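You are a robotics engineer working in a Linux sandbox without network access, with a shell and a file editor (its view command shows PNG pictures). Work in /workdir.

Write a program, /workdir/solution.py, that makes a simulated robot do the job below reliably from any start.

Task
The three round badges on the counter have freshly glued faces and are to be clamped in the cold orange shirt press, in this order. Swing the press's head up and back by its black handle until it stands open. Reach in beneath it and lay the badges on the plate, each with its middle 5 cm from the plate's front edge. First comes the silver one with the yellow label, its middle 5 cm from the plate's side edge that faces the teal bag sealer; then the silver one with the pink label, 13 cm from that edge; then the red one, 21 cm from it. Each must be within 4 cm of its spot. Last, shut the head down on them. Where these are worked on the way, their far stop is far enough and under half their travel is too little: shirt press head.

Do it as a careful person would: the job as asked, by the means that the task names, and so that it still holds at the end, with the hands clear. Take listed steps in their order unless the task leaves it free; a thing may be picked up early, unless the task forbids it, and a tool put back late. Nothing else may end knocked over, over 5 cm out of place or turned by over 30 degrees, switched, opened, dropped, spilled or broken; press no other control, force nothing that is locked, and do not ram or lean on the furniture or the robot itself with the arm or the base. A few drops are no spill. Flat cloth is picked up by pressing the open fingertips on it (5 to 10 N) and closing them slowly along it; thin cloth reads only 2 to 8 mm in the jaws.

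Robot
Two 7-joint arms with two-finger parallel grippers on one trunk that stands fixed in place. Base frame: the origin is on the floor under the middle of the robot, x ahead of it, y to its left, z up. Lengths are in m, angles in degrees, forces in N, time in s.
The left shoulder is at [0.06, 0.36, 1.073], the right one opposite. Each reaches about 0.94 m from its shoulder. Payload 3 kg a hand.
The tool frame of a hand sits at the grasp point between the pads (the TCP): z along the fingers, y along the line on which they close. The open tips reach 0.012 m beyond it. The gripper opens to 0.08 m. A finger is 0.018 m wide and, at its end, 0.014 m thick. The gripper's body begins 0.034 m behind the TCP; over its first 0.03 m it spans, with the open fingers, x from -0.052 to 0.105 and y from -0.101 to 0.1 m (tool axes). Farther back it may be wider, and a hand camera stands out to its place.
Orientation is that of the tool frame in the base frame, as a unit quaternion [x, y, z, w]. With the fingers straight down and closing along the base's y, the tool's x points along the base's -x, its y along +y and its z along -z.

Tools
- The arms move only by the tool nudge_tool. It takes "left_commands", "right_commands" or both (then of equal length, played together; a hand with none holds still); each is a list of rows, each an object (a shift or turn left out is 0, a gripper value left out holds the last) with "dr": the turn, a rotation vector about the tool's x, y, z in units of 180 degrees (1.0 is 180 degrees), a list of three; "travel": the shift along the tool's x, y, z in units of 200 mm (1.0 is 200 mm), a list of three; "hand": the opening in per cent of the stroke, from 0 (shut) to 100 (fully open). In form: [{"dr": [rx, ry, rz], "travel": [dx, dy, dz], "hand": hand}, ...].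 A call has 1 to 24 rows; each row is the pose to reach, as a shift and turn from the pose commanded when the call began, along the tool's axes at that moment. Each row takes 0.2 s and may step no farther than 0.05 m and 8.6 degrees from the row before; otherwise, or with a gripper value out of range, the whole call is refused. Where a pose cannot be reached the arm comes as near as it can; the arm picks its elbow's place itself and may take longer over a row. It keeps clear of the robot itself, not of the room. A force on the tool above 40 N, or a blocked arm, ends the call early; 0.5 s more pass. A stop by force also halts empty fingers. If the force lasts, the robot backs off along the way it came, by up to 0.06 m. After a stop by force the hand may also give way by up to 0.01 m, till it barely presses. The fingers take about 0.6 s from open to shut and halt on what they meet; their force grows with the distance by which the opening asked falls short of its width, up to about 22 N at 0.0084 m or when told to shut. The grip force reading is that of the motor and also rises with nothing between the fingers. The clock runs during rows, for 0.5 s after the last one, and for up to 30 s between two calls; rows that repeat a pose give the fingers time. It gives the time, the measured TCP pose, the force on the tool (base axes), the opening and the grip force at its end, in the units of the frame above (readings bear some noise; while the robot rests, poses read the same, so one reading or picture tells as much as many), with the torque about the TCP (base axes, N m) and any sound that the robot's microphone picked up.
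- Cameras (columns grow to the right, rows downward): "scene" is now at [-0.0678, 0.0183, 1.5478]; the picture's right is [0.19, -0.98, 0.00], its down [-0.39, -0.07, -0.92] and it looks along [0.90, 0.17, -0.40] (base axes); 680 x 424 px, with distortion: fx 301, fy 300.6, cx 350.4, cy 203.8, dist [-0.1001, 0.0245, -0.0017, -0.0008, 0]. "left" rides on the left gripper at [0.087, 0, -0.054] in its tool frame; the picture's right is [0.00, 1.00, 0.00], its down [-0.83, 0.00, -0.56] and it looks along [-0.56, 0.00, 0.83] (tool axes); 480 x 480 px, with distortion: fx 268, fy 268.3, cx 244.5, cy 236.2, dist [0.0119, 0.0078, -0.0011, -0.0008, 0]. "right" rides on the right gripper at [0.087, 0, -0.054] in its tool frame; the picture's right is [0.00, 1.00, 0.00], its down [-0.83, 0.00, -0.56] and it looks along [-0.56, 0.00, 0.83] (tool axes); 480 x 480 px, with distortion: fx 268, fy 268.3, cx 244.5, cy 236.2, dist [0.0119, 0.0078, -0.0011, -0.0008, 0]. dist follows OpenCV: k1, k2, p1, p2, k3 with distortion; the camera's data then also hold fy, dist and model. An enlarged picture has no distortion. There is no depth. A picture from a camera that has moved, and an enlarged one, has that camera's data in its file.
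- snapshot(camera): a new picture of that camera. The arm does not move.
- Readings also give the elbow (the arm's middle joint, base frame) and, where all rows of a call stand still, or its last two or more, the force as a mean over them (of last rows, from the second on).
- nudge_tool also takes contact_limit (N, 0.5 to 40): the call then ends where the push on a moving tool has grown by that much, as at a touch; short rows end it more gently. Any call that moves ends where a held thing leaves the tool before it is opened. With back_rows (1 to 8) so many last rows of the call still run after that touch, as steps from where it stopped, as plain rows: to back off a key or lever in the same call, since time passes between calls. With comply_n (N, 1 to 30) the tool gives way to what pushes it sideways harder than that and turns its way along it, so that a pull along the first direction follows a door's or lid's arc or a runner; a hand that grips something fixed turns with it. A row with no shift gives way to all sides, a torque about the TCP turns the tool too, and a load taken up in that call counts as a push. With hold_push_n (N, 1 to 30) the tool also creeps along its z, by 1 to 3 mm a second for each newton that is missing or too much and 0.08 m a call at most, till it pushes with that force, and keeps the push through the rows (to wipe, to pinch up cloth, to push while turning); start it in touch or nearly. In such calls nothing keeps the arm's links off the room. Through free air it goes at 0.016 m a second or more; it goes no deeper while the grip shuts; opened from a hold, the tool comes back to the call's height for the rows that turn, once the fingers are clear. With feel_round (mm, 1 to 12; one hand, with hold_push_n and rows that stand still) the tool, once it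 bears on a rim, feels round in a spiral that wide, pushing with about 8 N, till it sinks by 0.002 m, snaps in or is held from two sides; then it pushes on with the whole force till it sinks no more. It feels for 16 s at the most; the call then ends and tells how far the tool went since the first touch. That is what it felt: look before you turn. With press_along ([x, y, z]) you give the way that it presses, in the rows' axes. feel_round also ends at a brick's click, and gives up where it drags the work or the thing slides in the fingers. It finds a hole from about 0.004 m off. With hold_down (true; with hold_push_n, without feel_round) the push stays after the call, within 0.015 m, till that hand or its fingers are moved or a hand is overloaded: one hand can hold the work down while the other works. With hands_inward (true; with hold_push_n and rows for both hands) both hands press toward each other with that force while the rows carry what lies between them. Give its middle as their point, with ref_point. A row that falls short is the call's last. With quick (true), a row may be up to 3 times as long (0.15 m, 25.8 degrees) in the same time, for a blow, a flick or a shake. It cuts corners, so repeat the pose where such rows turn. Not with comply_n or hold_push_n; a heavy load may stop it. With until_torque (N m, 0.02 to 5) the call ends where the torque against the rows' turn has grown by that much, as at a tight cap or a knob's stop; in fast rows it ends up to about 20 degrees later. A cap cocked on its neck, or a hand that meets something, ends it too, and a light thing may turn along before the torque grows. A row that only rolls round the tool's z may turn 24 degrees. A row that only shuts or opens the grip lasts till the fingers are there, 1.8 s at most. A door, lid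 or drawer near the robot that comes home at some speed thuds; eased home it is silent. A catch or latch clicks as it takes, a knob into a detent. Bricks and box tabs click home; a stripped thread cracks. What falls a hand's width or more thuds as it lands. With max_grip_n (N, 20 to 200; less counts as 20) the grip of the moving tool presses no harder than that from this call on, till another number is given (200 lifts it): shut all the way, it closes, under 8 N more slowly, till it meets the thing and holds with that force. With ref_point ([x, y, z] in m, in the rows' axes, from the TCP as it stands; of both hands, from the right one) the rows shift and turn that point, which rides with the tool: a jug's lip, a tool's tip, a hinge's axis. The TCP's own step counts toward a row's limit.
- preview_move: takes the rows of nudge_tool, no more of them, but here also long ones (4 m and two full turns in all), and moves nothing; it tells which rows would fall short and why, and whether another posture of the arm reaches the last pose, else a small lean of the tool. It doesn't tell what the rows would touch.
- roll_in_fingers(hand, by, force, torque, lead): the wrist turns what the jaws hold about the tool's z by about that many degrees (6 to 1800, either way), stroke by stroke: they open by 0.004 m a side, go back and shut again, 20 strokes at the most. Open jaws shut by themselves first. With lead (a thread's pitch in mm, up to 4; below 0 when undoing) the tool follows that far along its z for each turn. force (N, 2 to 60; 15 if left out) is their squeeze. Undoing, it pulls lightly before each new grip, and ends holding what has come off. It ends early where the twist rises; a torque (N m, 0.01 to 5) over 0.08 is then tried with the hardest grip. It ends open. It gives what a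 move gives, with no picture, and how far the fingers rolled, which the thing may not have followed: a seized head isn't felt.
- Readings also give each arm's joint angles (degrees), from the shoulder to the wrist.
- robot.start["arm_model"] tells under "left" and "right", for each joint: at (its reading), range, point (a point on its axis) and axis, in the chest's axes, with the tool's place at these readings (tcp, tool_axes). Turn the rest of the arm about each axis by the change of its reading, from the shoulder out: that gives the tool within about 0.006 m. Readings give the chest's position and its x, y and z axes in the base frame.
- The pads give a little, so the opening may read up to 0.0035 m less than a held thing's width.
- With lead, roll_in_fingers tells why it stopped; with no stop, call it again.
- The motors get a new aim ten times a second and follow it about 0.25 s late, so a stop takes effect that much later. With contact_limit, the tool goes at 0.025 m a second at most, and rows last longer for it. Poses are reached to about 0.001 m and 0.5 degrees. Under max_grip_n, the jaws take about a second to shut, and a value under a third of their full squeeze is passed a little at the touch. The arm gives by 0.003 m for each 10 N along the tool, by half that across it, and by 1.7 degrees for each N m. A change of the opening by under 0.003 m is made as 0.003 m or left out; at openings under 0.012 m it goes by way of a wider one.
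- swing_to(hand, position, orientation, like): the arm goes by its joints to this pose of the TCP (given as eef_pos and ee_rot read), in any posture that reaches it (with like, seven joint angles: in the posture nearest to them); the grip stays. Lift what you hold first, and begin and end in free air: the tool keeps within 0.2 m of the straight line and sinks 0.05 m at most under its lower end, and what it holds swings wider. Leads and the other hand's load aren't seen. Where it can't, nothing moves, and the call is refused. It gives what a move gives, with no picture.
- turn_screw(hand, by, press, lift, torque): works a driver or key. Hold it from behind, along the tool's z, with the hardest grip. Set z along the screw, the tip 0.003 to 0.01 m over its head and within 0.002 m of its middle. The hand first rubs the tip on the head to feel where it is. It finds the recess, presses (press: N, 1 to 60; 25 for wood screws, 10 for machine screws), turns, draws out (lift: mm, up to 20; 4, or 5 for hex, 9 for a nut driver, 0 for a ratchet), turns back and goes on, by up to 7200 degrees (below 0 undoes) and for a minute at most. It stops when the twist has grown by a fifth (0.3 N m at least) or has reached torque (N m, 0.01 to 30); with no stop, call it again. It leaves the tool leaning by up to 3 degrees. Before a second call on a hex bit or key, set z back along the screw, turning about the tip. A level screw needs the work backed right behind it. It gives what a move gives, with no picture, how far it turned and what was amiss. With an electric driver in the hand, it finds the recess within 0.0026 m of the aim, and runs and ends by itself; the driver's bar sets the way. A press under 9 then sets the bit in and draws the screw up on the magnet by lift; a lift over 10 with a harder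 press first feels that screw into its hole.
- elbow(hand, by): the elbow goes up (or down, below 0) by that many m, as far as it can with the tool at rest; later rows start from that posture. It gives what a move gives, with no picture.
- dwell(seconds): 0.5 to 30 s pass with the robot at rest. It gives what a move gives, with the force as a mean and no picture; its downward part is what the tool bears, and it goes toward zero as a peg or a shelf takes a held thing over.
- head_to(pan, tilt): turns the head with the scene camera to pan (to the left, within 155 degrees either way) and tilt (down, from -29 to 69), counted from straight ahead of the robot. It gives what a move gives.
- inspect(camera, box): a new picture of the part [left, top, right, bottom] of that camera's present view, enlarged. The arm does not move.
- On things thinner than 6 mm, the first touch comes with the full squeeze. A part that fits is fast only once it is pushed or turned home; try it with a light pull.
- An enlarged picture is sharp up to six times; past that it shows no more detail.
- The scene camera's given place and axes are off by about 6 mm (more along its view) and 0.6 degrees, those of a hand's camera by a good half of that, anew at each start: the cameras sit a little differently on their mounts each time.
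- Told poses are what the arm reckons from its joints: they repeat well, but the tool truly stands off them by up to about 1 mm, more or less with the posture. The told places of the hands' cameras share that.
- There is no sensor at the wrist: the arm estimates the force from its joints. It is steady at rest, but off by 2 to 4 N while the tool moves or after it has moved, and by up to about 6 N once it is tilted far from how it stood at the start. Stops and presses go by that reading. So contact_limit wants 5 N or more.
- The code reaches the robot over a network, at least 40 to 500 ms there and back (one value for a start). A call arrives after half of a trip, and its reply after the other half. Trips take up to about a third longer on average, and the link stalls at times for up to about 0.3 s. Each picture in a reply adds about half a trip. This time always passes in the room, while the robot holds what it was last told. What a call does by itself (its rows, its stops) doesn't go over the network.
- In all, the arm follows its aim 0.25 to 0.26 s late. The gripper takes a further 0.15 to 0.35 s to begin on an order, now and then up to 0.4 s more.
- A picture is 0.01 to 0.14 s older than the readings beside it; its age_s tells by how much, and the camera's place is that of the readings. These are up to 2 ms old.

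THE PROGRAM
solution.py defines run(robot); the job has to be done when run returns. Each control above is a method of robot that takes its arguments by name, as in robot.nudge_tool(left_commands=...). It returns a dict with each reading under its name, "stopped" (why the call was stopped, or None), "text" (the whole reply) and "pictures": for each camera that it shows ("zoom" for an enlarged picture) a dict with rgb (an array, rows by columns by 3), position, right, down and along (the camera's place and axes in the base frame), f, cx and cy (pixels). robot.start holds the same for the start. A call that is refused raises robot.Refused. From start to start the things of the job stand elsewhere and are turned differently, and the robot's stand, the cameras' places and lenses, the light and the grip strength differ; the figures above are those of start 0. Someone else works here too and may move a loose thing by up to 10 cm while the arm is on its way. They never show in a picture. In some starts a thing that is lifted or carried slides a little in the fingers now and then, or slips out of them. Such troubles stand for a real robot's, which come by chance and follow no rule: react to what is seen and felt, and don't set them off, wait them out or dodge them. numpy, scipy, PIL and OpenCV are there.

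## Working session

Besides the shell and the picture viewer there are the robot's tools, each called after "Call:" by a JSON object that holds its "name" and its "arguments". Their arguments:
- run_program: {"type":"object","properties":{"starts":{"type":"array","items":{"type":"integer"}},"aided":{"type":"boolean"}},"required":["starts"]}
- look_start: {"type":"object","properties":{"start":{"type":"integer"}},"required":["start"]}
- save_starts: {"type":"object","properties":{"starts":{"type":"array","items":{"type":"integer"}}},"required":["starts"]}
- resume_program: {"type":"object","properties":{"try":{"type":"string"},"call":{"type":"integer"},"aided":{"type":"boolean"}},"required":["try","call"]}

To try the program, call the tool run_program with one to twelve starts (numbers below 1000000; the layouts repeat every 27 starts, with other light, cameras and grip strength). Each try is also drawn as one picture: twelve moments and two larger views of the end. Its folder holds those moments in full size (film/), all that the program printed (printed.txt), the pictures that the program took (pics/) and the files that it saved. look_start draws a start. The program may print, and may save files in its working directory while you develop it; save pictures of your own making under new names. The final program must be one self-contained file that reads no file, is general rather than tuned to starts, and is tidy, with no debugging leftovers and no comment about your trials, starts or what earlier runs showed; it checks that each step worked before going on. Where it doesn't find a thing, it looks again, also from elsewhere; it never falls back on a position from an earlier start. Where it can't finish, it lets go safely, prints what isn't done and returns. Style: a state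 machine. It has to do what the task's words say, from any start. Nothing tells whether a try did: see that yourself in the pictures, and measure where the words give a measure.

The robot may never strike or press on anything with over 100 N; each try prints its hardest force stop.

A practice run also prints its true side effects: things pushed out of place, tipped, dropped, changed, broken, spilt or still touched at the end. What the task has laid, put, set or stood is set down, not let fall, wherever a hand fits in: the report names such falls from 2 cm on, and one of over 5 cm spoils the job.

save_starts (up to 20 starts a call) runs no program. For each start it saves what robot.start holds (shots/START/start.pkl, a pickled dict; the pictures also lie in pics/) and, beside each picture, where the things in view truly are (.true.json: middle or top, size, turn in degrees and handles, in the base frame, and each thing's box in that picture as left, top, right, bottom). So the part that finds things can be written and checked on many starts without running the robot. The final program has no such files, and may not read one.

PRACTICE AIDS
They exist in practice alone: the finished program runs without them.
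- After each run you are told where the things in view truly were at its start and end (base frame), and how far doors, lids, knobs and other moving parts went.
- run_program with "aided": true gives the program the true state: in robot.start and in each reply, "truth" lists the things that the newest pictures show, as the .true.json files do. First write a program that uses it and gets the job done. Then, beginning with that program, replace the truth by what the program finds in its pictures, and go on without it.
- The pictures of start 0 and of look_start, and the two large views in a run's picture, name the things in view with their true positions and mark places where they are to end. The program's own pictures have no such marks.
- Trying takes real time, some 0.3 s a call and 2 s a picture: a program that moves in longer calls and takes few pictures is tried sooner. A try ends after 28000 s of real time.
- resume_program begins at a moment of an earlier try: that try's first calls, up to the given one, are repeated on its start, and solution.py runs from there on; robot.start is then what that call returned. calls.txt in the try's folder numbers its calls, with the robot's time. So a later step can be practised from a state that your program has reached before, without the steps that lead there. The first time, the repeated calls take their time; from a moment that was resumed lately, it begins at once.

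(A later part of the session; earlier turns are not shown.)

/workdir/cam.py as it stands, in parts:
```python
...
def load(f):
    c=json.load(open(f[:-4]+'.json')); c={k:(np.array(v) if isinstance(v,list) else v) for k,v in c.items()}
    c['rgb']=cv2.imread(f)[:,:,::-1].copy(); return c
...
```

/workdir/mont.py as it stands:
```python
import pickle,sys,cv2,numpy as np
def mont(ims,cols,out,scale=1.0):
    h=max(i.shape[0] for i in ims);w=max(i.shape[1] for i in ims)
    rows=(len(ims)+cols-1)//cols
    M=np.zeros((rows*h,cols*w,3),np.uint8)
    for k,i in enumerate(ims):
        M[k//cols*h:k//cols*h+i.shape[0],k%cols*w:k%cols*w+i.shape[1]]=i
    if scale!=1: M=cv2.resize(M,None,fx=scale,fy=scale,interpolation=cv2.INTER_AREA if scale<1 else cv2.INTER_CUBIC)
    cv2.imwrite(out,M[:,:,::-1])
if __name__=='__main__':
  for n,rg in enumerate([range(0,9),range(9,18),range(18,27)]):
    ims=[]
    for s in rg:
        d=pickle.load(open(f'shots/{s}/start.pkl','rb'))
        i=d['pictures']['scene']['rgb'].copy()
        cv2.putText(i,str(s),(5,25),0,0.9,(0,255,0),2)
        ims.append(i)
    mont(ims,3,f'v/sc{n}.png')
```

Call:
{"name": "run_program", "arguments": {"starts": [0,2,12], "aided": true}}

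```text
start 0: the program ran to its end; ended at 172 s after 116 calls; force stops 15, the hardest at 46 N; side effects: none; picture: runs/014_start0/film.png
truly, at the start (base frame, m): shirt press head middle [0.762, -0.185, 0.979], turned to -0.0 degrees (shut 0.0, open 55.0); badge blank middle [0.573, 0.442, 0.883], turned -178.0 degrees; shirt press platen top [0.748, -0.185, 0.955], turned -90.0 degrees; badge blank middle [0.641, 0.226, 0.883], turned -105.0 degrees; pin badge middle [0.62, 0.532, 0.883], turned -84.0 degrees
truly, at the end (base frame, m): shirt press head middle [0.762, -0.185, 0.982], turned to 0.8 degrees (shut 0.0, open 55.0); badge blank middle [0.687, -0.059, 0.958], turned 121.0 degrees; shirt press platen top [0.748, -0.185, 0.955], turned -90.0 degrees; badge blank middle [0.616, -0.124, 0.958], turned -142.0 degrees; pin badge middle [0.62, 0.532, 0.883], turned -84.0 degrees
truly, parts that move: shirt press head turns from 0 (shut) to 55 (open) degrees: -0 at the start, -0 to 55 on the way, 0.8 at the end; shirt press heat knob turns from 0 (shut) to 120 (open) degrees: 0 at the start, 0 to 0 on the way, 0 at the end; shirt press power switch turns from -7 (shut) to 7 (open) degrees: -7 at the start, -7 to -7 on the way, -7 at the end; bag sealer timer knob turns from 0 (shut) to 270 (open) degrees: -0 at the start, -0 to -0 on the way, -0 at the end; bag sealer power switch turns from -7 (shut) to 7 (open) degrees: -7 at the start, -7 to -7 on the way, -7 at the end; badge press lever turns from 0 (shut) to 53 (open) degrees: -0 at the start, -0 to -0 on the way, -0 at the end; bag sealer bar turns from 0 (shut) to 20 (open) degrees: -0 at the start, -0 to -0 on the way, -0 at the end; packing counter first bay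 top drawer slides from 0 (shut) to 381 (open) mm: 0 at the start, 0 to 0 on the way, 0 at the end
31] F [2.  0.2 1. ] w 0.0566 gf 22.0 q [14, 19, 9, 116, -4, 45, 12] elb 1.344 
  over t 94.8 [ 0.6159 -0.1243  0.996 ] F [ 0.8 -0.3  1.6] w 0.0566 gf 23.0 q [29, 40, 18, 72, -12, 69, -3] elb 1.2639 
[([0.616, -0.124, 0.986], 0)]
  set t 97.7 [ 0.6159 -0.1247  0.9686] F [ 1.2 -0.8  2.2] w 0.0566 gf 22.2 q [29, 41, 17, 74, -12, 66, -3] elb 1.2581 stopped in row 8 (left hand): the force on the tool changed by as much
  up t 101.0 [ 0.6158 -0.1254  1.058 ] F [ 1.  -1.   0.2] w 0.0796 gf 0.0 q [30, 39, 18, 66, -11, 77, -4] elb 1.2708 
[([0.617, -0.045, 0.958], 0), ([0.616, -0.124, 0.958], 0), ([0.62, 0.532, 0.883], 0)]
red touch t 111.1 [0.6218 0.5315 0.9033] F [ 1.5 -0.9  2.7] w 0.0796 gf 0.3 q [-4, 19, -12, 121, 6, 38, -4] elb 1.345 stopped in row 4 (left hand): the force on the tool changed by as much
  tip height 0.010993214605448332
  backed t 111.8 [0.6217 0.5315 0.9036] F [ 1.6 -0.9  2.2] w 0.0796 gf 0.1 q [-5, 19, -12, 121, 6, 38, -4] elb 1.345 
  shut t 114.3 [0.6216 0.5313 0.9037] F [1.5 0.  1.7] w 0.0 gf 17.7 q [-5, 19, -12, 121, 6, 39, -4] elb 1.345 
  lifted t 115.4 [0.6214 0.5312 0.9337] F [ 0.6 -1.4  0.6] w 0.0 gf 16.7 q [-4, 16, -13, 120, 5, 42, -4] elb 1.354 
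[([0.62, 0.532, 0.883], 0)]
  stage t 118.9 [0.615  0.1355 0.9361] F [ 0.9 -0.1  0. ] w 0.0 gf 16.9 q [22, 17, 1, 117, -2, 44, 40] elb 1.3498 
  over t 123.0 [ 0.6155 -0.2047  1.0017] F [ 0.5 -1.   0.7] w 0.0 gf 16.7 q [39, 55, 14, 46, -11, 78, 4] elb 1.1899 
[]
  set t 127.0 [ 0.6144 -0.2052  0.9677] F [ 1.5 -1.9  3.2] w 0.0 gf 17.5 q [38, 55, 14, 51, -12, 73, 4] elb 1.191 stopped in row 13 (left hand): the force on the tool changed by as muc
  up t 130.7 [ 0.6141 -0.2033  1.0568] F [ 1.3 -1.4  0.9] w 0.08 gf 0.0 q [42, 62, 13, 25, -11, 92, 2] elb 1.153 
[([0.687, -0.059, 0.958], 0), ([0.616, -0.124, 0.958], 0), ([0.62, 0.532, 0.883], 0)]
parked t 139.4 [0.3803 0.3998 1.4228] F [ 2.2 -1.4  1.1] w 0.08 gf 0.0 q [-4, -28, -2, 93, -1, 115, -6] elb 1.3898 
hooked t 149.3 [ 0.8424 -0.2252  1.3595] F [-1.2  2.3  0.4] w 0.0 gf 17.2 q [10, 27, 1, 56, -10, 53, -166] elb 1.318 
down t 156.4 [ 0.6325 -0.225   1.0961] F [0.8 1.4 1.9] w 0.0 gf 17.3 q [-3, -4, 11, 128, -120, 8, -55] elb 1.394 
home 0.47 t 160.3 [ 0.6278 -0.2256  1.0734] F [0.6 2.1 0.6] w 0.0 gf 17.8 q [0, -3, 11, 130, -135, 13, -39] elb 1.393 stopped in row 17 (right hand): the force on the tool changed by as mu
parked t 171.4 [ 0.38   -0.3995  1.4232] F [0.  1.2 0.2] w 0.0 gf 17.3 q [-4, -28, -2, 92, -1, 116, -6] elb 1.3912 
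head 0.8

start 2: the program ran to its end; ended at 192 s after 124 calls; force stops 17, the hardest at 47 N; side effects: none; picture: runs/014_start2/film.png
truly, at the start (base frame, m): shirt press head middle [0.762, -0.285, 0.979], turned to -0.0 degrees (shut 0.0, open 55.0); badge blank middle [0.695, 0.002, 0.883], turned 55.0 degrees; shirt press platen top [0.748, -0.285, 0.955], turned -90.0 degrees; badge blank middle [0.696, 0.16, 0.883], turned 73.0 degrees; pin badge middle [0.575, 0.276, 0.883], turned 40.0 degrees
truly, at the end (base frame, m): shirt press head middle [0.762, -0.285, 0.982], turned to 0.7 degrees (shut 0.0, open 55.0); badge blank middle [0.695, 0.002, 0.883], turned 55.0 degrees; shirt press platen top [0.748, -0.285, 0.955], turned -90.0 degrees; badge blank middle [0.617, -0.227, 0.958], turned 62.0 degrees; pin badge middle [0.575, 0.276, 0.883], turned 40.0 degrees
truly, parts that move: shirt press head turns from 0 (shut) to 55 (open) degrees: -0 at the start, -0 to 55 on the way, 0.7 at the end; shirt press heat knob turns from 0 (shut) to 120 (open) degrees: 0 at the start, 0 to 0 on the way, 0 at the end; shirt press power switch turns from -7 (shut) to 7 (open) degrees: -7 at the start, -7 to -7 on the way, -7 at the end; bag sealer timer knob turns from 0 (shut) to 270 (open) degrees: -0 at the start, -0 to -0 on the way, -0 at the end; bag sealer power switch turns from -7 (shut) to 7 (open) degrees: -7 at the start, -7 to -7 on the way, -7 at the end; bag sealer bar turns from 0 (shut) to 20 (open) degrees: -0 at the start, -0 to -0 on the way, -0 at the end
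3291 
  over t 108.2 [ 0.6136 -0.2248  0.9972] F [-1.   1.   0.3] w 0.0542 gf 19.8 q [38, 54, 18, 49, -16, 72, 5] elb 1.192 
[([0.617, -0.227, 0.984], 0)]
  set t 111.5 [ 0.6139 -0.2247  0.9706] F [-0.8  1.9  3.4] w 0.0542 gf 20.4 q [37, 55, 18, 52, -16, 69, 6] elb 1.1902 stopped in row 9 (left hand): the force on the tool changed by as much
  up t 115.0 [ 0.6139 -0.2245  1.0603] F [-0.4  1.6 -0.1] w 0.0799 gf 0.0 q [42, 61, 17, 28, -15, 86, 3] elb 1.1591 
[([0.695, 0.002, 0.883], 0), ([0.617, -0.227, 0.958], 0), ([0.575, 0.276, 0.883], 0)]
parked t 121.9 [0.3805 0.3993 1.4233] F [-0.8 -0.3  1.7] w 0.0799 gf 0.0 q [-4, -28, -2, 93, -1, 115, -6] elb 1.39 
red touch t 133.3 [0.5678 0.2273 0.8991] F [ 1.   0.3 -0.7] w 0.0797 gf 0.1 q [35, 50, 20, 73, -19, 52, 8] elb 1.2168 
  tip height 0.0059642252664605655
  backed t 134.1 [0.5679 0.2273 0.9002] F [ 0.7  0.6 -0.3] w 0.0797 gf 0.1 q [35, 50, 20, 73, -19, 52, 8] elb 1.2181 
  shut t 136.3 [0.5679 0.2273 0.9001] F [ 0.7  0.5 -0.3] w 0.0 gf 15.8 q [35, 50, 20, 73, -19, 52, 8] elb 1.2169 
  lifted t 137.5 [0.5668 0.227  0.9299] F [ 1.3  0.1 -2.5] w 0.0 gf 15.6 q [35, 47, 20, 73, -18, 54, 7] elb 1.23 
[([0.575, 0.276, 0.883], 0)]
  stage t 140.0 [ 0.6048 -0.0133  0.9302] F [1.7 1.7 0.5] w 0.0 gf 15.6 q [11, 25, 22, 111, -10, 39, -12] elb 1.3291 
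  over t 144.1 [ 0.6007 -0.3525  1.0114] F [1.  1.1 0.4] w 0.0 gf 15.7 q [-12, 0, 11, 129, 8, 46, -56] elb 1.388 
[]
  set t 148.1 [ 0.6004 -0.3532  0.973 ] F [ 0.8 -0.2  1.4] w 0.0 gf 15.8 q [-12, 4, 11, 131, 8, 40, -56] elb 1.383 
  up t 151.8 [ 0.6012 -0.3532  1.063 ] F [ 0.8 -0.4 -1.9] w 0.0797 gf 0.1 q [-12, -3, 11, 125, 8, 53, -55] elb 1.3931 
[([0.695, 0.002, 0.883], 0), ([0.617, -0.227, 0.958], 0), ([0.575, 0.276, 0.883], 0)]
parked t 157.3 [ 0.3805 -0.4002  1.423 ] F [ 0.  -0.3 -1.5] w 0.0797 gf 0.0 q [-4, -28, -2, 93, -1, 116, -6] elb 1.391 
hooked t 167.7 [ 0.8416 -0.3223  1.3606] F [0.8 2.6 0.9] w 0.0 gf 15.4 q [8, 23, -6, 63, 1, 50, -178] elb 1.333 
down t 174.8 [ 0.6322 -0.3226  1.0969] F [1.5 1.4 1.6] w 0.0 gf 15.2 q [-72, -12, 70, 148, -20, -26, -154] elb 1.3878 
home 0.34 t 178.4 [ 0.6263 -0.3227  1.0726] F [7.7 0.8 6.3] w 0.0 gf 16.0 q [-88, -8, 91, 150, -4, -32, -168] elb 1.3861  right hand out of reach, approached as far as the arm can: row 15 (row 15: joint 6 at its end (1 is at the shoulder); short by 0.003 m and 1.0 degrees)
parked t 191.8 [ 0.3799 -0.3999  1.4227] F [ 0.2 -0.1  0.4] w 0.0 gf 15.7 q [-4, -28, -2, 93, -1, 115, -6] elb 1.39 
head 0.7

start 12: the program ran to its end; ended at 203 s after 133 calls; force stops 31, the hardest at 47 N; side effects: none; picture: runs/014_start12/film.png
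truly, at the start (base frame, m): shirt press head middle [0.373, -0.705, 0.979], turned to -0.0 degrees (shut 0.0, open 55.0); badge blank middle [0.676, -0.075, 0.883], turned 134.0 degrees; shirt press platen top [0.363, -0.695, 0.955], turned -135.0 degrees; badge blank middle [0.697, -0.174, 0.883], turned -28.0 degrees; pin badge middle [0.807, -0.085, 0.883], turned 102.0 degrees
truly, at the end (base frame, m): shirt press head middle [0.373, -0.705, 0.982], turned to 0.7 degrees (shut 0.0, open 55.0); badge blank middle [0.37, -0.504, 0.958], turned 113.0 degrees; shirt press platen top [0.363, -0.695, 0.955], turned -135.0 degrees; badge blank middle [0.312, -0.558, 0.958], turned -40.0 degrees; pin badge middle [0.255, -0.615, 0.958], turned -14.0 degrees
truly, parts that move: shirt press head turns from 0 (shut) to 55 (open) degrees: -0 at the start, -0 to 55 on the way, 0.7 at the end; shirt press heat knob turns from 0 (shut) to 120 (open) degrees: 0 at the start, 0 to 0 on the way, 0 at the end; shirt press power switch turns from -7 (shut) to 7 (open) degrees: -7 at the start, -7 to -7 on the way, -7 at the end; bag sealer power switch turns from -7 (shut) to 7 (open) degrees: -7 at the start, -7 to -7 on the way, -7 at the end; bag sealer timer knob turns from 0 (shut) to 270 (open) degrees: -0 at the start, -0 to -0 on the way, -0 at the end; badge press lever turns from 0 (shut) to 53 (open) degrees: -0 at the start, -0 to -0 on the way, -0 at the end; bag sealer bar turns from 0 (shut) to 20 (open) degrees: -0 at the start, -0 to -0 on the way, -0 at the end; packing counter first bay top drawer slides from 0 (shut) to 381 (open) mm: 0 at the start, 0 to 0 on the way, 0 at the end
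[ 0.3115 -0.5576  0.9963] F [-0.1  2.4 -1.4] w 0.0554 gf 35.7 q [-33, -36, -5, 164, -4, 52, -40] elb 1.3759 
[([0.312, -0.558, 0.987], 0)]
  set t 126.9 [ 0.3114 -0.5581  0.9677] F [ 0.3  1.  -0.7] w 0.0554 gf 35.6 q [-33, -33, -6, 167, -5, 46, -40] elb 1.3829 stopped in row 10 (right hand): the force on the tool changed by as mu
  up t 130.4 [ 0.3115 -0.5582  1.0577] F [-0.6 -0.6 -2.4] w 0.08 gf 0.1 q [-32, -42, -5, 158, -4, 63, -40] elb 1.3629 
[([0.37, -0.504, 0.958], 0), ([0.312, -0.558, 0.958], 0), ([0.807, -0.085, 0.883], 0)]
red touch t 142.7 [ 0.8064 -0.0849  0.8924] F [0.7 1.  0.7] w 0.08 gf 0.0 q [11, 62, 18, 50, -17, 69, 6] elb 1.1532 stopped in row 11 (right hand): the force on the tool changed by as mu
  tip height 0.00024475600018769583
  backed t 143.6 [ 0.8063 -0.0849  0.8935] F [-0.1  0.7  0. ] w 0.08 gf 0.1 q [11, 62, 18, 50, -17, 69, 6] elb 1.1539 
  shut t 145.6 [ 0.8062 -0.0849  0.8935] F [ 0.1  0.6 -0.1] w 0.0554 gf 35.8 q [11, 62, 18, 50, -17, 69, 6] elb 1.1539 
  lifted t 146.8 [ 0.8066 -0.0851  0.923 ] F [ 0.5  1.  -1. ] w 0.0554 gf 35.5 q [11, 60, 18, 49, -16, 72, 5] elb 1.163 
[([0.807, -0.085, 0.913], 0)]
  stage t 150.7 [ 0.496  -0.3747  0.9231] F [ 0.8  1.2 -0.6] w 0.0554 gf 35.9 q [-20, -5, 18, 150, 4, 34, -25] elb 1.3951 
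  over t 157.4 [ 0.2549 -0.6154  0.997 ] F [1.8 1.6 0. ] w 0.0554 gf 35.4 q [-62, -37, 10, 165, 7, 51, 37] elb 1.3738 
[([0.255, -0.616, 0.986], 0)]
  set t 160.7 [ 0.255  -0.6152  0.9685] F [-0.3  0.7  2. ] w 0.0554 gf 35.7 q [-62, -33, 10, 167, 7, 45, 37] elb 1.3819 stopped in row 8 (right hand): the force on the tool changed by as muc
  up t 164.3 [ 0.2552 -0.6155  1.0587] F [-1.2  1.  -2. ] w 0.08 gf 0.0 q [-61, -42, 8, 158, 6, 63, 37] elb 1.362 
[([0.37, -0.504, 0.958], 0), ([0.312, -0.558, 0.958], 0), ([0.255, -0.615, 0.958], 0)]
parked t 172.1 [ 0.3799 -0.4001  1.4233] F [-0.9  1.  -0.9] w 0.08 gf 0.0 q [-4, -28, -2, 93, -1, 115, -6] elb 1.39 
hooked t 179.1 [ 0.414  -0.7464  1.336 ] F [-0.3  0.8 -0.3] w 0.08 gf 0.0 q [-2, -7, -41, 87, -5, 94, -89] elb 1.3938 
down t 188.7 [ 0.2744 -0.6068  1.0802] F [ 4.7 -6.6  2. ] w 0.02 gf 35.7 q [-14, -52, -31, 157, -28, 68, -70] elb 1.322 
home 0.53 t 192.6 [ 0.2713 -0.6037  1.0564] F [ 3.7 -1.5  1.1] w 0.02 gf 35.5 q [-15, -52, -32, 161, -29, 64, -70] elb 1.3209 stopped in row 17 (right hand): the force on the tool changed by as mu
parked t 202.5 [ 0.3805 -0.3999  1.4231] F [-0.4  0.8 -0.5] w 0.0795 gf 0.1 q [-4, -28, -2, 93, -1, 116, -6] elb 1.3912 
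head 0.7
```

```bash
cd /workdir; cut -c1-230 runs/014_start0/printed.txt | head -50; echo; cut -c1-230 runs/014_start2/printed.txt | head -40; echo;  cut -c1-230 runs/014_start12/printed.txt | head -24
```

```text
parked t 2.5 [0.3798 0.4001 1.423 ] F [ 1.7 -0.3  0.4] w 0.08 gf 0.0 q [-3, -28, -2, 93, -1, 116, -6] elb 1.39 
view t 5.1 [ 0.6074 -0.1851  1.2136] F [0.6 1.7 1.4] w 0.08 gf 0.0 q [30, 2, -13, 95, 1, 83, 17] elb 1.3851 
34.1>48.5 t 32.5 [ 0.7783 -0.2628  1.3142] F [-32.    1.8 -12. ] w 0.08 gf 0.0 q [26, 18, -23, 70, 5, 65, -196] elb 1.3503 
48.5>53.2 t 34.2 [ 0.8048 -0.2628  1.3311] F [-31.2   0.4  -9.7] w 0.08 gf 0.5 q [23, 24, -22, 59, 8, 67, -197] elb 1.329 
53.2>55.2 t 38.4 [ 0.8169 -0.2624  1.3366] F [-6.3  1.8 -0.8] w 0.08 gf 0.0 q [19, 31, -21, 46, 10, 74, -199] elb 1.303 stopped in row 18 (right hand): the force on the tool passed its limit
strokes 16
parked t 52.6 [ 0.38   -0.3996  1.4226] F [-0.1 -0.3  2.3] w 0.08 gf 0.0 q [-4, -28, -2, 93, -1, 115, -6] elb 1.3899 
head 55.0
yellow touch t 60.8 [0.5727 0.4421 0.8925] F [ 1.3 -1.7  2.8] w 0.08 gf 0.0 q [-5, 11, -4, 134, 1, 35, -1] elb 1.366 stopped in row 8 (left hand): the force on the tool changed by as much
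  tip height 0.0004999999999999449
  backed t 61.6 [0.5729 0.442  0.8933] F [ 2.  -1.3  1.7] w 0.08 gf 0.0 q [-5, 11, -4, 134, 1, 35, -1] elb 1.3669 
  shut t 63.6 [0.5729 0.442  0.8934] F [ 2.  -1.2  1.7] w 0.0555 gf 21.1 q [-5, 11, -4, 134, 1, 35, -1] elb 1.3669 
  lifted t 64.8 [0.5725 0.442  0.9233] F [ 1.  -0.3 -0.8] w 0.0555 gf 21.6 q [-5, 8, -4, 133, 1, 39, 0] elb 1.375 
[([0.573, 0.442, 0.913], 0)]
  stage t 67.6 [0.616  0.1354 0.9234] F [1.7 0.4 1.2] w 0.0555 gf 21.3 q [15, 19, 7, 116, -3, 45, 33] elb 1.344 
  over t 71.3 [ 0.6164 -0.0442  0.9972] F [0.9 0.7 0.1] w 0.0555 gf 22.3 q [21, 29, 18, 90, -10, 62, -8] elb 1.31 
[([0.617, -0.044, 0.987], 0)]
  set t 74.6 [ 0.6163 -0.0445  0.9683] F [ 2.  -0.5  3.1] w 0.0555 gf 22.0 q [21, 31, 18, 92, -10, 59, -8] elb 1.3031 stopped in row 10 (left hand): the force on the tool changed by as muc
  up t 77.9 [ 0.6167 -0.0448  1.0582] F [2.1 0.1 0.9] w 0.08 gf 0.0 q [21, 27, 19, 85, -9, 70, -9] elb 1.32 
[([0.617, -0.045, 0.958], 0), ([0.641, 0.226, 0.883], 0), ([0.62, 0.532, 0.883], 0)]
pink touch t 85.9 [0.6412 0.2258 0.8923] F [ 1.8 -0.9  2.6] w 0.08 gf 0.0 q [7, 22, 6, 117, -3, 41, 2] elb 1.335 stopped in row 10 (left hand): the force on the tool changed by as muc
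  tip height 0.00029999999999996696
  backed t 86.7 [0.6411 0.2256 0.8933] F [ 0.9 -2.   1. ] w 0.08 gf 0.1 q [7, 22, 6, 117, -3, 41, 2] elb 1.335 
  shut t 88.5 [0.6411 0.2256 0.8933] F [ 0.8 -2.   1. ] w 0.0566 gf 22.0 q [7, 22, 6, 117, -3, 41, 2] elb 1.335 
  lifted t 89.7 [0.6412 0.2259 0.9233] F [ 2.1 -0.1 -0.5] w 0.0566 gf 22.1 q [7, 19, 6, 117, -3, 45, 2] elb 1.3459 
[([0.641, 0.226, 0.913], 0)]
  stage t 91.1 [0.6149 0.1351 0.9231] F [2.  0.2 1. ] w 0.0566 gf 22.0 q [14, 19, 9, 116, -4, 45, 12] elb 1.344 
  over t 94.8 [ 0.6159 -0.1243  0.996 ] F [ 0.8 -0.3  1.6] w 0.0566 gf 23.0 q [29, 40, 18, 72, -12, 69, -3] elb 1.2639 
[([0.616, -0.124, 0.986], 0)]
  set t 97.7 [ 0.6159 -0.1247  0.9686] F [ 1.2 -0.8  2.2] w 0.0566 gf 22.2 q [29, 41, 17, 74, -12, 66, -3] elb 1.2581 stopped in row 8 (left hand): the force on the tool changed by as much
  up t 101.0 [ 0.6158 -0.1254  1.058 ] F [ 1.  -1.   0.2] w 0.0796 gf 0.0 q [30, 39, 18, 66, -11, 77, -4] elb 1.2708 
[([0.617, -0.045, 0.958], 0), ([0.616, -0.124, 0.958], 0), ([0.62, 0.532, 0.883], 0)]
red touch t 111.1 [0.6218 0.5315 0.9033] F [ 1.5 -0.9  2.7] w 0.0796 gf 0.3 q [-4, 19, -12, 121, 6, 38, -4] elb 1.345 stopped in row 4 (left hand): the force on the tool changed by as much
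  tip height 0.010993214605448332
  backed t 111.8 [0.6217 0.5315 0.9036] F [ 1.6 -0.9  2.2] w 0.0796 gf 0.1 q [-5, 19, -12, 121, 6, 38, -4] elb 1.345 
  shut t 114.3 [0.6216 0.5313 0.9037] F [1.5 0.  1.7] w 0.0 gf 17.7 q [-5, 19, -12, 121, 6, 39, -4] elb 1.345 
  lifted t 115.4 [0.6214 0.5312 0.9337] F [ 0.6 -1.4  0.6] w 0.0 gf 16.7 q [-4, 16, -13, 120, 5, 42, -4] elb 1.354 
[([0.62, 0.532, 0.883], 0)]
  stage t 118.9 [0.615  0.1355 0.9361] F [ 0.9 -0.1  0. ] w 0.0 gf 16.9 q [22, 17, 1, 117, -2, 44, 40] elb 1.3498 
  over t 123.0 [ 0.6155 -0.2047  1.0017] F [ 0.5 -1.   0.7] w 0.0 gf 16.7 q [39, 55, 14, 46, -11, 78, 4] elb 1.1899 
[]
  set t 127.0 [ 0.6144 -0.2052  0.9677] F [ 1.5 -1.9  3.2] w 0.0 gf 17.5 q [38, 55, 14, 51, -12, 73, 4] elb 1.191 stopped in row 13 (left hand): the force on the tool changed by as muc
  up t 130.7 [ 0.6141 -0.2033  1.0568] F [ 1.3 -1.4  0.9] w 0.08 gf 0.0 q [42, 62, 13, 25, -11, 92, 2] elb 1.153 
[([0.687, -0.059, 0.958], 0), ([0.616, -0.124, 0.958], 0), ([0.62, 0.532, 0.883], 0)]
parked t 139.4 [0.3803 0.3998 1.4228] F [ 2.2 -1.4  1.1] w 0.08 gf 0.0 q [-4, -28, -2, 93, -1, 115, -6] elb 1.3898 
hooked t 149.3 [ 0.8424 -0.2252  1.3595] F [-1.2  2.3  0.4] w 0.0 gf 17.2 q [10, 27, 1, 56, -10, 53, -166] elb 1.318 
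down t 156.4 [ 0.6325 -0.225   1.0961] F [0.8 1.4 1.9] w 0.0 gf 17.3 q [-3, -4, 11, 128, -120, 8, -55] elb 1.394 
home 0.47 t 160.3 [ 0.6278 -0.2256  1.0734] F [0.6 2.1 0.6] w 0.0 gf 17.8 q [0, -3, 11, 130, -135, 13, -39] elb 1.393 stopped in row 17 (right hand): the force on the tool changed by as mu
parked t 171.4 [ 0.38   -0.3995  1.4232] F [0.  1.2 0.2] w 0.0 gf 17.3 q [-4, -28, -2, 92, -1, 116, -6] elb 1.3912 
head 0.8

parked t 4.2 [0.3806 0.4    1.4231] F [-0.6 -0.1  1.3] w 0.0799 gf 0.0 q [-4, -28, -2, 93, -1, 115, -6] elb 1.3901 
view t 6.4 [ 0.6079 -0.2852  1.2131] F [ 0.  -0.1 -0.4] w 0.0799 gf 0.1 q [4, -2, 4, 100, 0, 82, 8] elb 1.391 
36.8>48.7 t 37.5 [ 0.7795 -0.3642  1.3147] F [-31.6   0.2 -11.8] w 0.0799 gf 0.5 q [129, -36, -100, 70, -45, 73, -182] elb 1.3198 
48.7>53.3 t 39.2 [ 0.8052 -0.3645  1.3315] F [-31.9   0.6 -10. ] w 0.0799 gf 0.2 q [138, -40, -105, 59, -48, 76, -184] elb 1.304 
53.3>55.1 t 43.2 [ 0.8171 -0.3637  1.3346] F [-2.   0.9 -3.4] w 0.0799 gf 0.0 q [146, -43, -108, 49, -50, 81, -187] elb 1.288 stopped in row 17 (right hand): the force on the tool passed its limit
strokes 19
parked t 61.2 [ 0.3805 -0.3997  1.4236] F [-0.1 -1.5 -1.2] w 0.0799 gf 0.0 q [-4, -28, -2, 92, -1, 116, -6] elb 1.3909 
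head 55.0
yellow touch t 71.4 [0.695  0.0022 0.9038] F [1.  0.9 2.7] w 0.0799 gf 0.0 q [12, 46, 24, 79, -21, 60, -49] elb 1.2391 stopped in row 4 (right hand): the force on the tool changed by as muc
  tip height 0.011800000000000033
  backed t 72.2 [0.6946 0.0021 0.9046] F [ 1.8 -0.1  2.9] w 0.0799 gf 0.1 q [12, 46, 24, 79, -21, 60, -50] elb 1.2398 
  shut t 74.6 [0.6946 0.0022 0.9046] F [2.5 1.1 2.2] w 0.0 gf 12.8 q [12, 46, 24, 79, -21, 60, -50] elb 1.2398 
  lifted t 75.8 [0.6942 0.0021 0.9334] F [ 0.5  0.8 -1.8] w 0.0 gf 12.6 q [11, 43, 25, 79, -20, 62, -50] elb 1.2509 
[([0.695, 0.002, 0.883], 0)]
  over t 78.8 [ 0.6161 -0.1476  0.993 ] F [ 2.6  1.9 -1.9] w 0.0 gf 12.9 q [-1, 13, 22, 114, -5, 53, -26] elb 1.3632 
[]
  set t 81.7 [ 0.6164 -0.1468  0.9674] F [2.3 1.3 0.3] w 0.0 gf 12.4 q [0, 16, 22, 115, -6, 50, -26] elb 1.3559 stopped in row 8 (right hand): the force on the tool changed by as muc
  up t 85.3 [ 0.6159 -0.1473  1.0572] F [ 1.4 -0.2 -1.1] w 0.0797 gf 0.1 q [-1, 9, 22, 110, -3, 62, -28] elb 1.3729 
[([0.695, 0.002, 0.883], 0), ([0.696, 0.16, 0.883], 0), ([0.575, 0.276, 0.883], 0)]
parked t 90.4 [ 0.3799 -0.4001  1.4233] F [-0.1 -1.  -0.8] w 0.0797 gf 0.1 q [-4, -28, -2, 93, -1, 116, -6] elb 1.39 
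pink touch t 99.2 [0.6943 0.1593 0.8932] F [-1.1  1.2  1.2] w 0.0799 gf 0.0 q [8, 30, 10, 106, -8, 39, 5] elb 1.305 stopped in row 8 (left hand): the force on the tool changed by as much
  tip height 0.0003249810861718494
  backed t 100.0 [0.6941 0.1593 0.8946] F [-0.5  1.1 -0.5] w 0.0799 gf 0.0 q [8, 30, 10, 106, -8, 39, 5] elb 1.306 
  shut t 101.9 [0.6942 0.1593 0.8946] F [-0.5  1.1 -0.5] w 0.0566 gf 19.2 q [8, 30, 10, 106, -8, 39, 5] elb 1.306 
  lifted t 103.0 [0.6946 0.1598 0.9247] F [-0.7  1.2  0.7] w 0.0566 gf 19.6 q [8, 27, 11, 105, -7, 42, 5] elb 1.3171 
[([0.696, 0.16, 0.913], 0)]
  stage t 104.7 [0.6145 0.0363 0.924 ] F [0.1 1.5 0.6] w 0.0566 gf 20.0 q [19, 24, 13, 111, -10, 40, 20] elb 1.3291 
  over t 108.2 [ 0.6136 -0.2248  0.9972] F [-1.   1.   0.3] w 0.0542 gf 19.8 q [38, 54, 18, 49, -16, 72, 5] elb 1.192 
[([0.617, -0.227, 0.984], 0)]
  set t 111.5 [ 0.6139 -0.2247  0.9706] F [-0.8  1.9  3.4] w 0.0542 gf 20.4 q [37, 55, 18, 52, -16, 69, 6] elb 1.1902 stopped in row 9 (left hand): the force on the tool changed by as much
  up t 115.0 [ 0.6139 -0.2245  1.0603] F [-0.4  1.6 -0.1] w 0.0799 gf 0.0 q [42, 61, 17, 28, -15, 86, 3] elb 1.1591 
[([0.695, 0.002, 0.883], 0), ([0.617, -0.227, 0.958], 0), ([0.575, 0.276, 0.883], 0)]
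parked t 121.9 [0.3805 0.3993 1.4233] F [-0.8 -0.3  1.7] w 0.0799 gf 0.0 q [-4, -28, -2, 93, -1, 115, -6] elb 1.39 
red touch t 133.3 [0.5678 0.2273 0.8991] F [ 1.   0.3 -0.7] w 0.0797 gf 0.1 q [35, 50, 20, 73, -19, 52, 8] elb 1.2168 
  tip height 0.0059642252664605655
  backed t 134.1 [0.5679 0.2273 0.9002] F [ 0.7  0.6 -0.3] w 0.0797 gf 0.1 q [35, 50, 20, 73, -19, 52, 8] elb 1.2181 
  shut t 136.3 [0.5679 0.2273 0.9001] F [ 0.7  0.5 -0.3] w 0.0 gf 15.8 q [35, 50, 20, 73, -19, 52, 8] elb 1.2169 
  lifted t 137.5 [0.5668 0.227  0.9299] F [ 1.3  0.1 -2.5] w 0.0 gf 15.6 q [35, 47, 20, 73, -18, 54, 7] elb 1.23 
[([0.575, 0.276, 0.883], 0)]
  stage t 140.0 [ 0.6048 -0.0133  0.9302] F [1.7 1.7 0.5] w 0.0 gf 15.6 q [11, 25, 22, 111, -10, 39, -12] elb 1.3291 

parked t 4.7 [0.3802 0.3999 1.4229] F [-1.1  0.9 -1.2] w 0.08 gf 0.0 q [-4, -28, -2, 93, -1, 115, -6] elb 1.3899 
view t 7.7 [ 0.2631 -0.5958  1.2132] F [-0.2  1.6 -0.8] w 0.08 gf 0.1 q [-14, -50, -23, 137, -17, 91, 16] elb 1.334 
palm t 16.1 [ 0.2897 -0.6226  1.0368] F [ 0.6 -0.1  0.8] w 0.08 gf 0.1 q [2, -71, -54, 166, -65, 62, -50] elb 1.2241 stopped in row 12 (right hand): the force on the tool changed by as mu
[0.0006 0.0007 0.0088]
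36.3>48.7 t 56.8 [ 0.42   -0.7523  1.3114] F [-22.7  23.9 -15.8] w 0.08 gf 0.8 q [25, -27, -56, 100, -26, 82, -74] elb 1.3761 
48.7>53.4 t 58.6 [ 0.4386 -0.7709  1.3257] F [-23.1  23.8 -12.8] w 0.08 gf 0.9 q [34, -18, -68, 90, -20, 85, -79] elb 1.383 
53.4>55.2 t 62.0 [ 0.4466 -0.7787  1.3283] F [-7.2  0.7 -4.2] w 0.08 gf 0.3 q [38, -14, -74, 86, -16, 86, -82] elb 1.3849 stopped in row 14 (right hand): the force on the tool passed its limit
strokes 33
parked t 71.8 [ 0.3798 -0.4002  1.4226] F [0.3 1.  0.1] w 0.08 gf 0.0 q [-4, -28, -2, 93, -1, 115, -6] elb 1.3901 
head 54.8
yellow touch t 82.0 [ 0.6767 -0.0769  0.8922] F [0.9 1.  0.7] w 0.08 gf 0.1 q [12, 35, 15, 96, -11, 50, 7] elb 1.2851 stopped in row 8 (right hand): the force on the tool changed by as muc
  tip height 0.00019999999999997797
  backed t 82.9 [ 0.6768 -0.0771  0.8932] F [ 0.8  0.7 -0.8] w 0.08 gf 0.0 q [12, 35, 15, 96, -11, 50, 7] elb 1.2851 
  shut t 84.9 [ 0.6768 -0.0771  0.8932] F [ 0.6  0.8 -0.7] w 0.0539 gf 36.6 q [12, 35, 15, 96, -11, 50, 7] elb 1.2851 
  lifted t 86.1 [ 0.6768 -0.0773  0.9231] F [-0.6  1.1 -1.6] w 0.0539 gf 36.0 q [12, 33, 15, 96, -10, 53, 6] elb 1.296 
[([0.677, -0.078, 0.913], 0)]
  stage t 89.3 [ 0.4964 -0.3764  0.9223] F [0.8 0.6 0.1] w 0.0539 gf 36.2 q [-10, -4, 8, 149, 2, 35, -28] elb 1.394 
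  over t 92.6 [ 0.3693 -0.5036  0.9966] F [ 1.3  1.2 -2. ] w 0.0539 gf 36.0 q [-22, -32, -3, 161, -2, 50, -28] elb 1.385 
[([0.369, -0.504, 0.986], 0)]
  set t 96.3 [ 0.3697 -0.504   0.9681] F [ 0.7  0.4 -0.1] w 0.0539 gf 36.8 q [-22, -28, -4, 163, -2, 45, -28] elb 1.3911 stopped in row 10 (right hand): the force on the tool changed by as mu
  up t 99.8 [ 0.3694 -0.504   1.0578] F [ 0.7  0.4 -2.2] w 0.08 gf 0.1 q [-21, -37, -3, 155, -2, 62, -28] elb 1.375 
[([0.37, -0.504, 0.958], 0), ([0.697, -0.174, 0.883], 0), ([0.807, -0.085, 0.883], 0)]
MOVED low [ 0.697 -0.174  0.883] [ 0.739 -0.218  0.883]
pink touch t 110.3 [ 0.7391 -0.2187  0.8922] F [ 0.1  0.9 -0.2] w 0.08 gf 0.0 q [-2, 38, 16, 92, -12, 52, 3] elb 1.273 stopped in row 9 (right hand): the force on the tool changed by as muc
```

View /workdir/runs/014_start0/film.png

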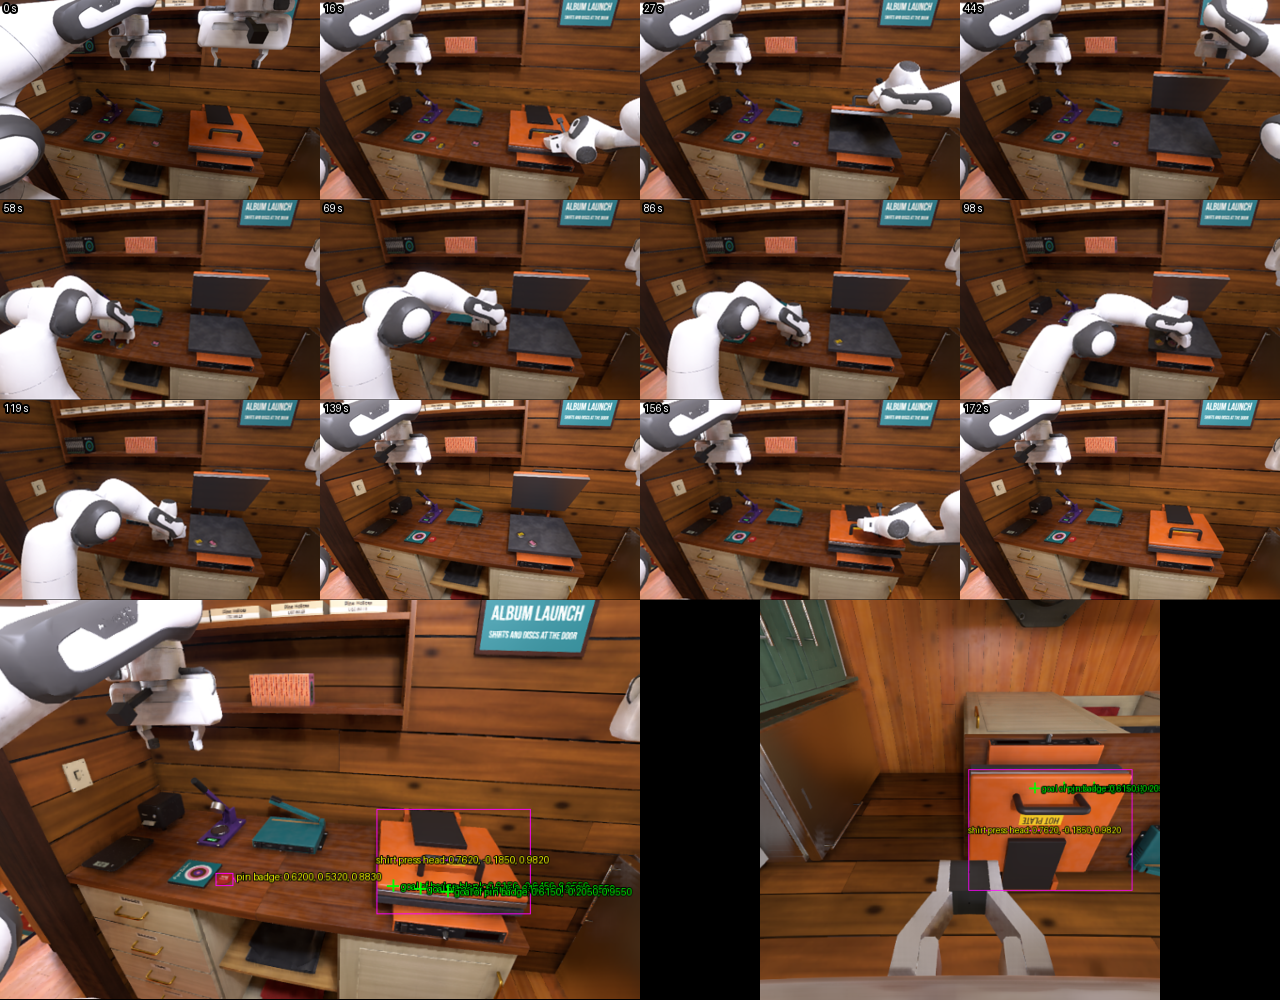

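```bash
cd /workdir; cat > showlog.py <<'E'
import pickle,sys,cv2,numpy as np
from mont import mont
L=pickle.load(open(sys.argv[1]+'/log.pkl','rb'))
tags=sys.argv[2].split(',') if len(sys.argv)>2 else None
ims=[]
for i,l in enumerate(L):
    if tags and l['tag'] not in tags: continue
    im=l['pic']['rgb'].copy(); cv2.putText(im,f"{i} {l['tag']}",(5,20),0,0.7,(0,255,0),2); ims.append(im)
mont(ims,int(sys.argv[3]) if len(sys.argv)>3 else 6,'v/a.png',float(sys.argv[4]) if len(sys.argv)>4 else 0.7)
E
python3 showlog.py runs/014_start0 hover,low,down,held,over,laid; cp v/a.png v/b.png;  python3 showlog.py runs/014_start12 press,open,zoom,all,allzoom,shut 3 0.8
```

```text
(no output)
```

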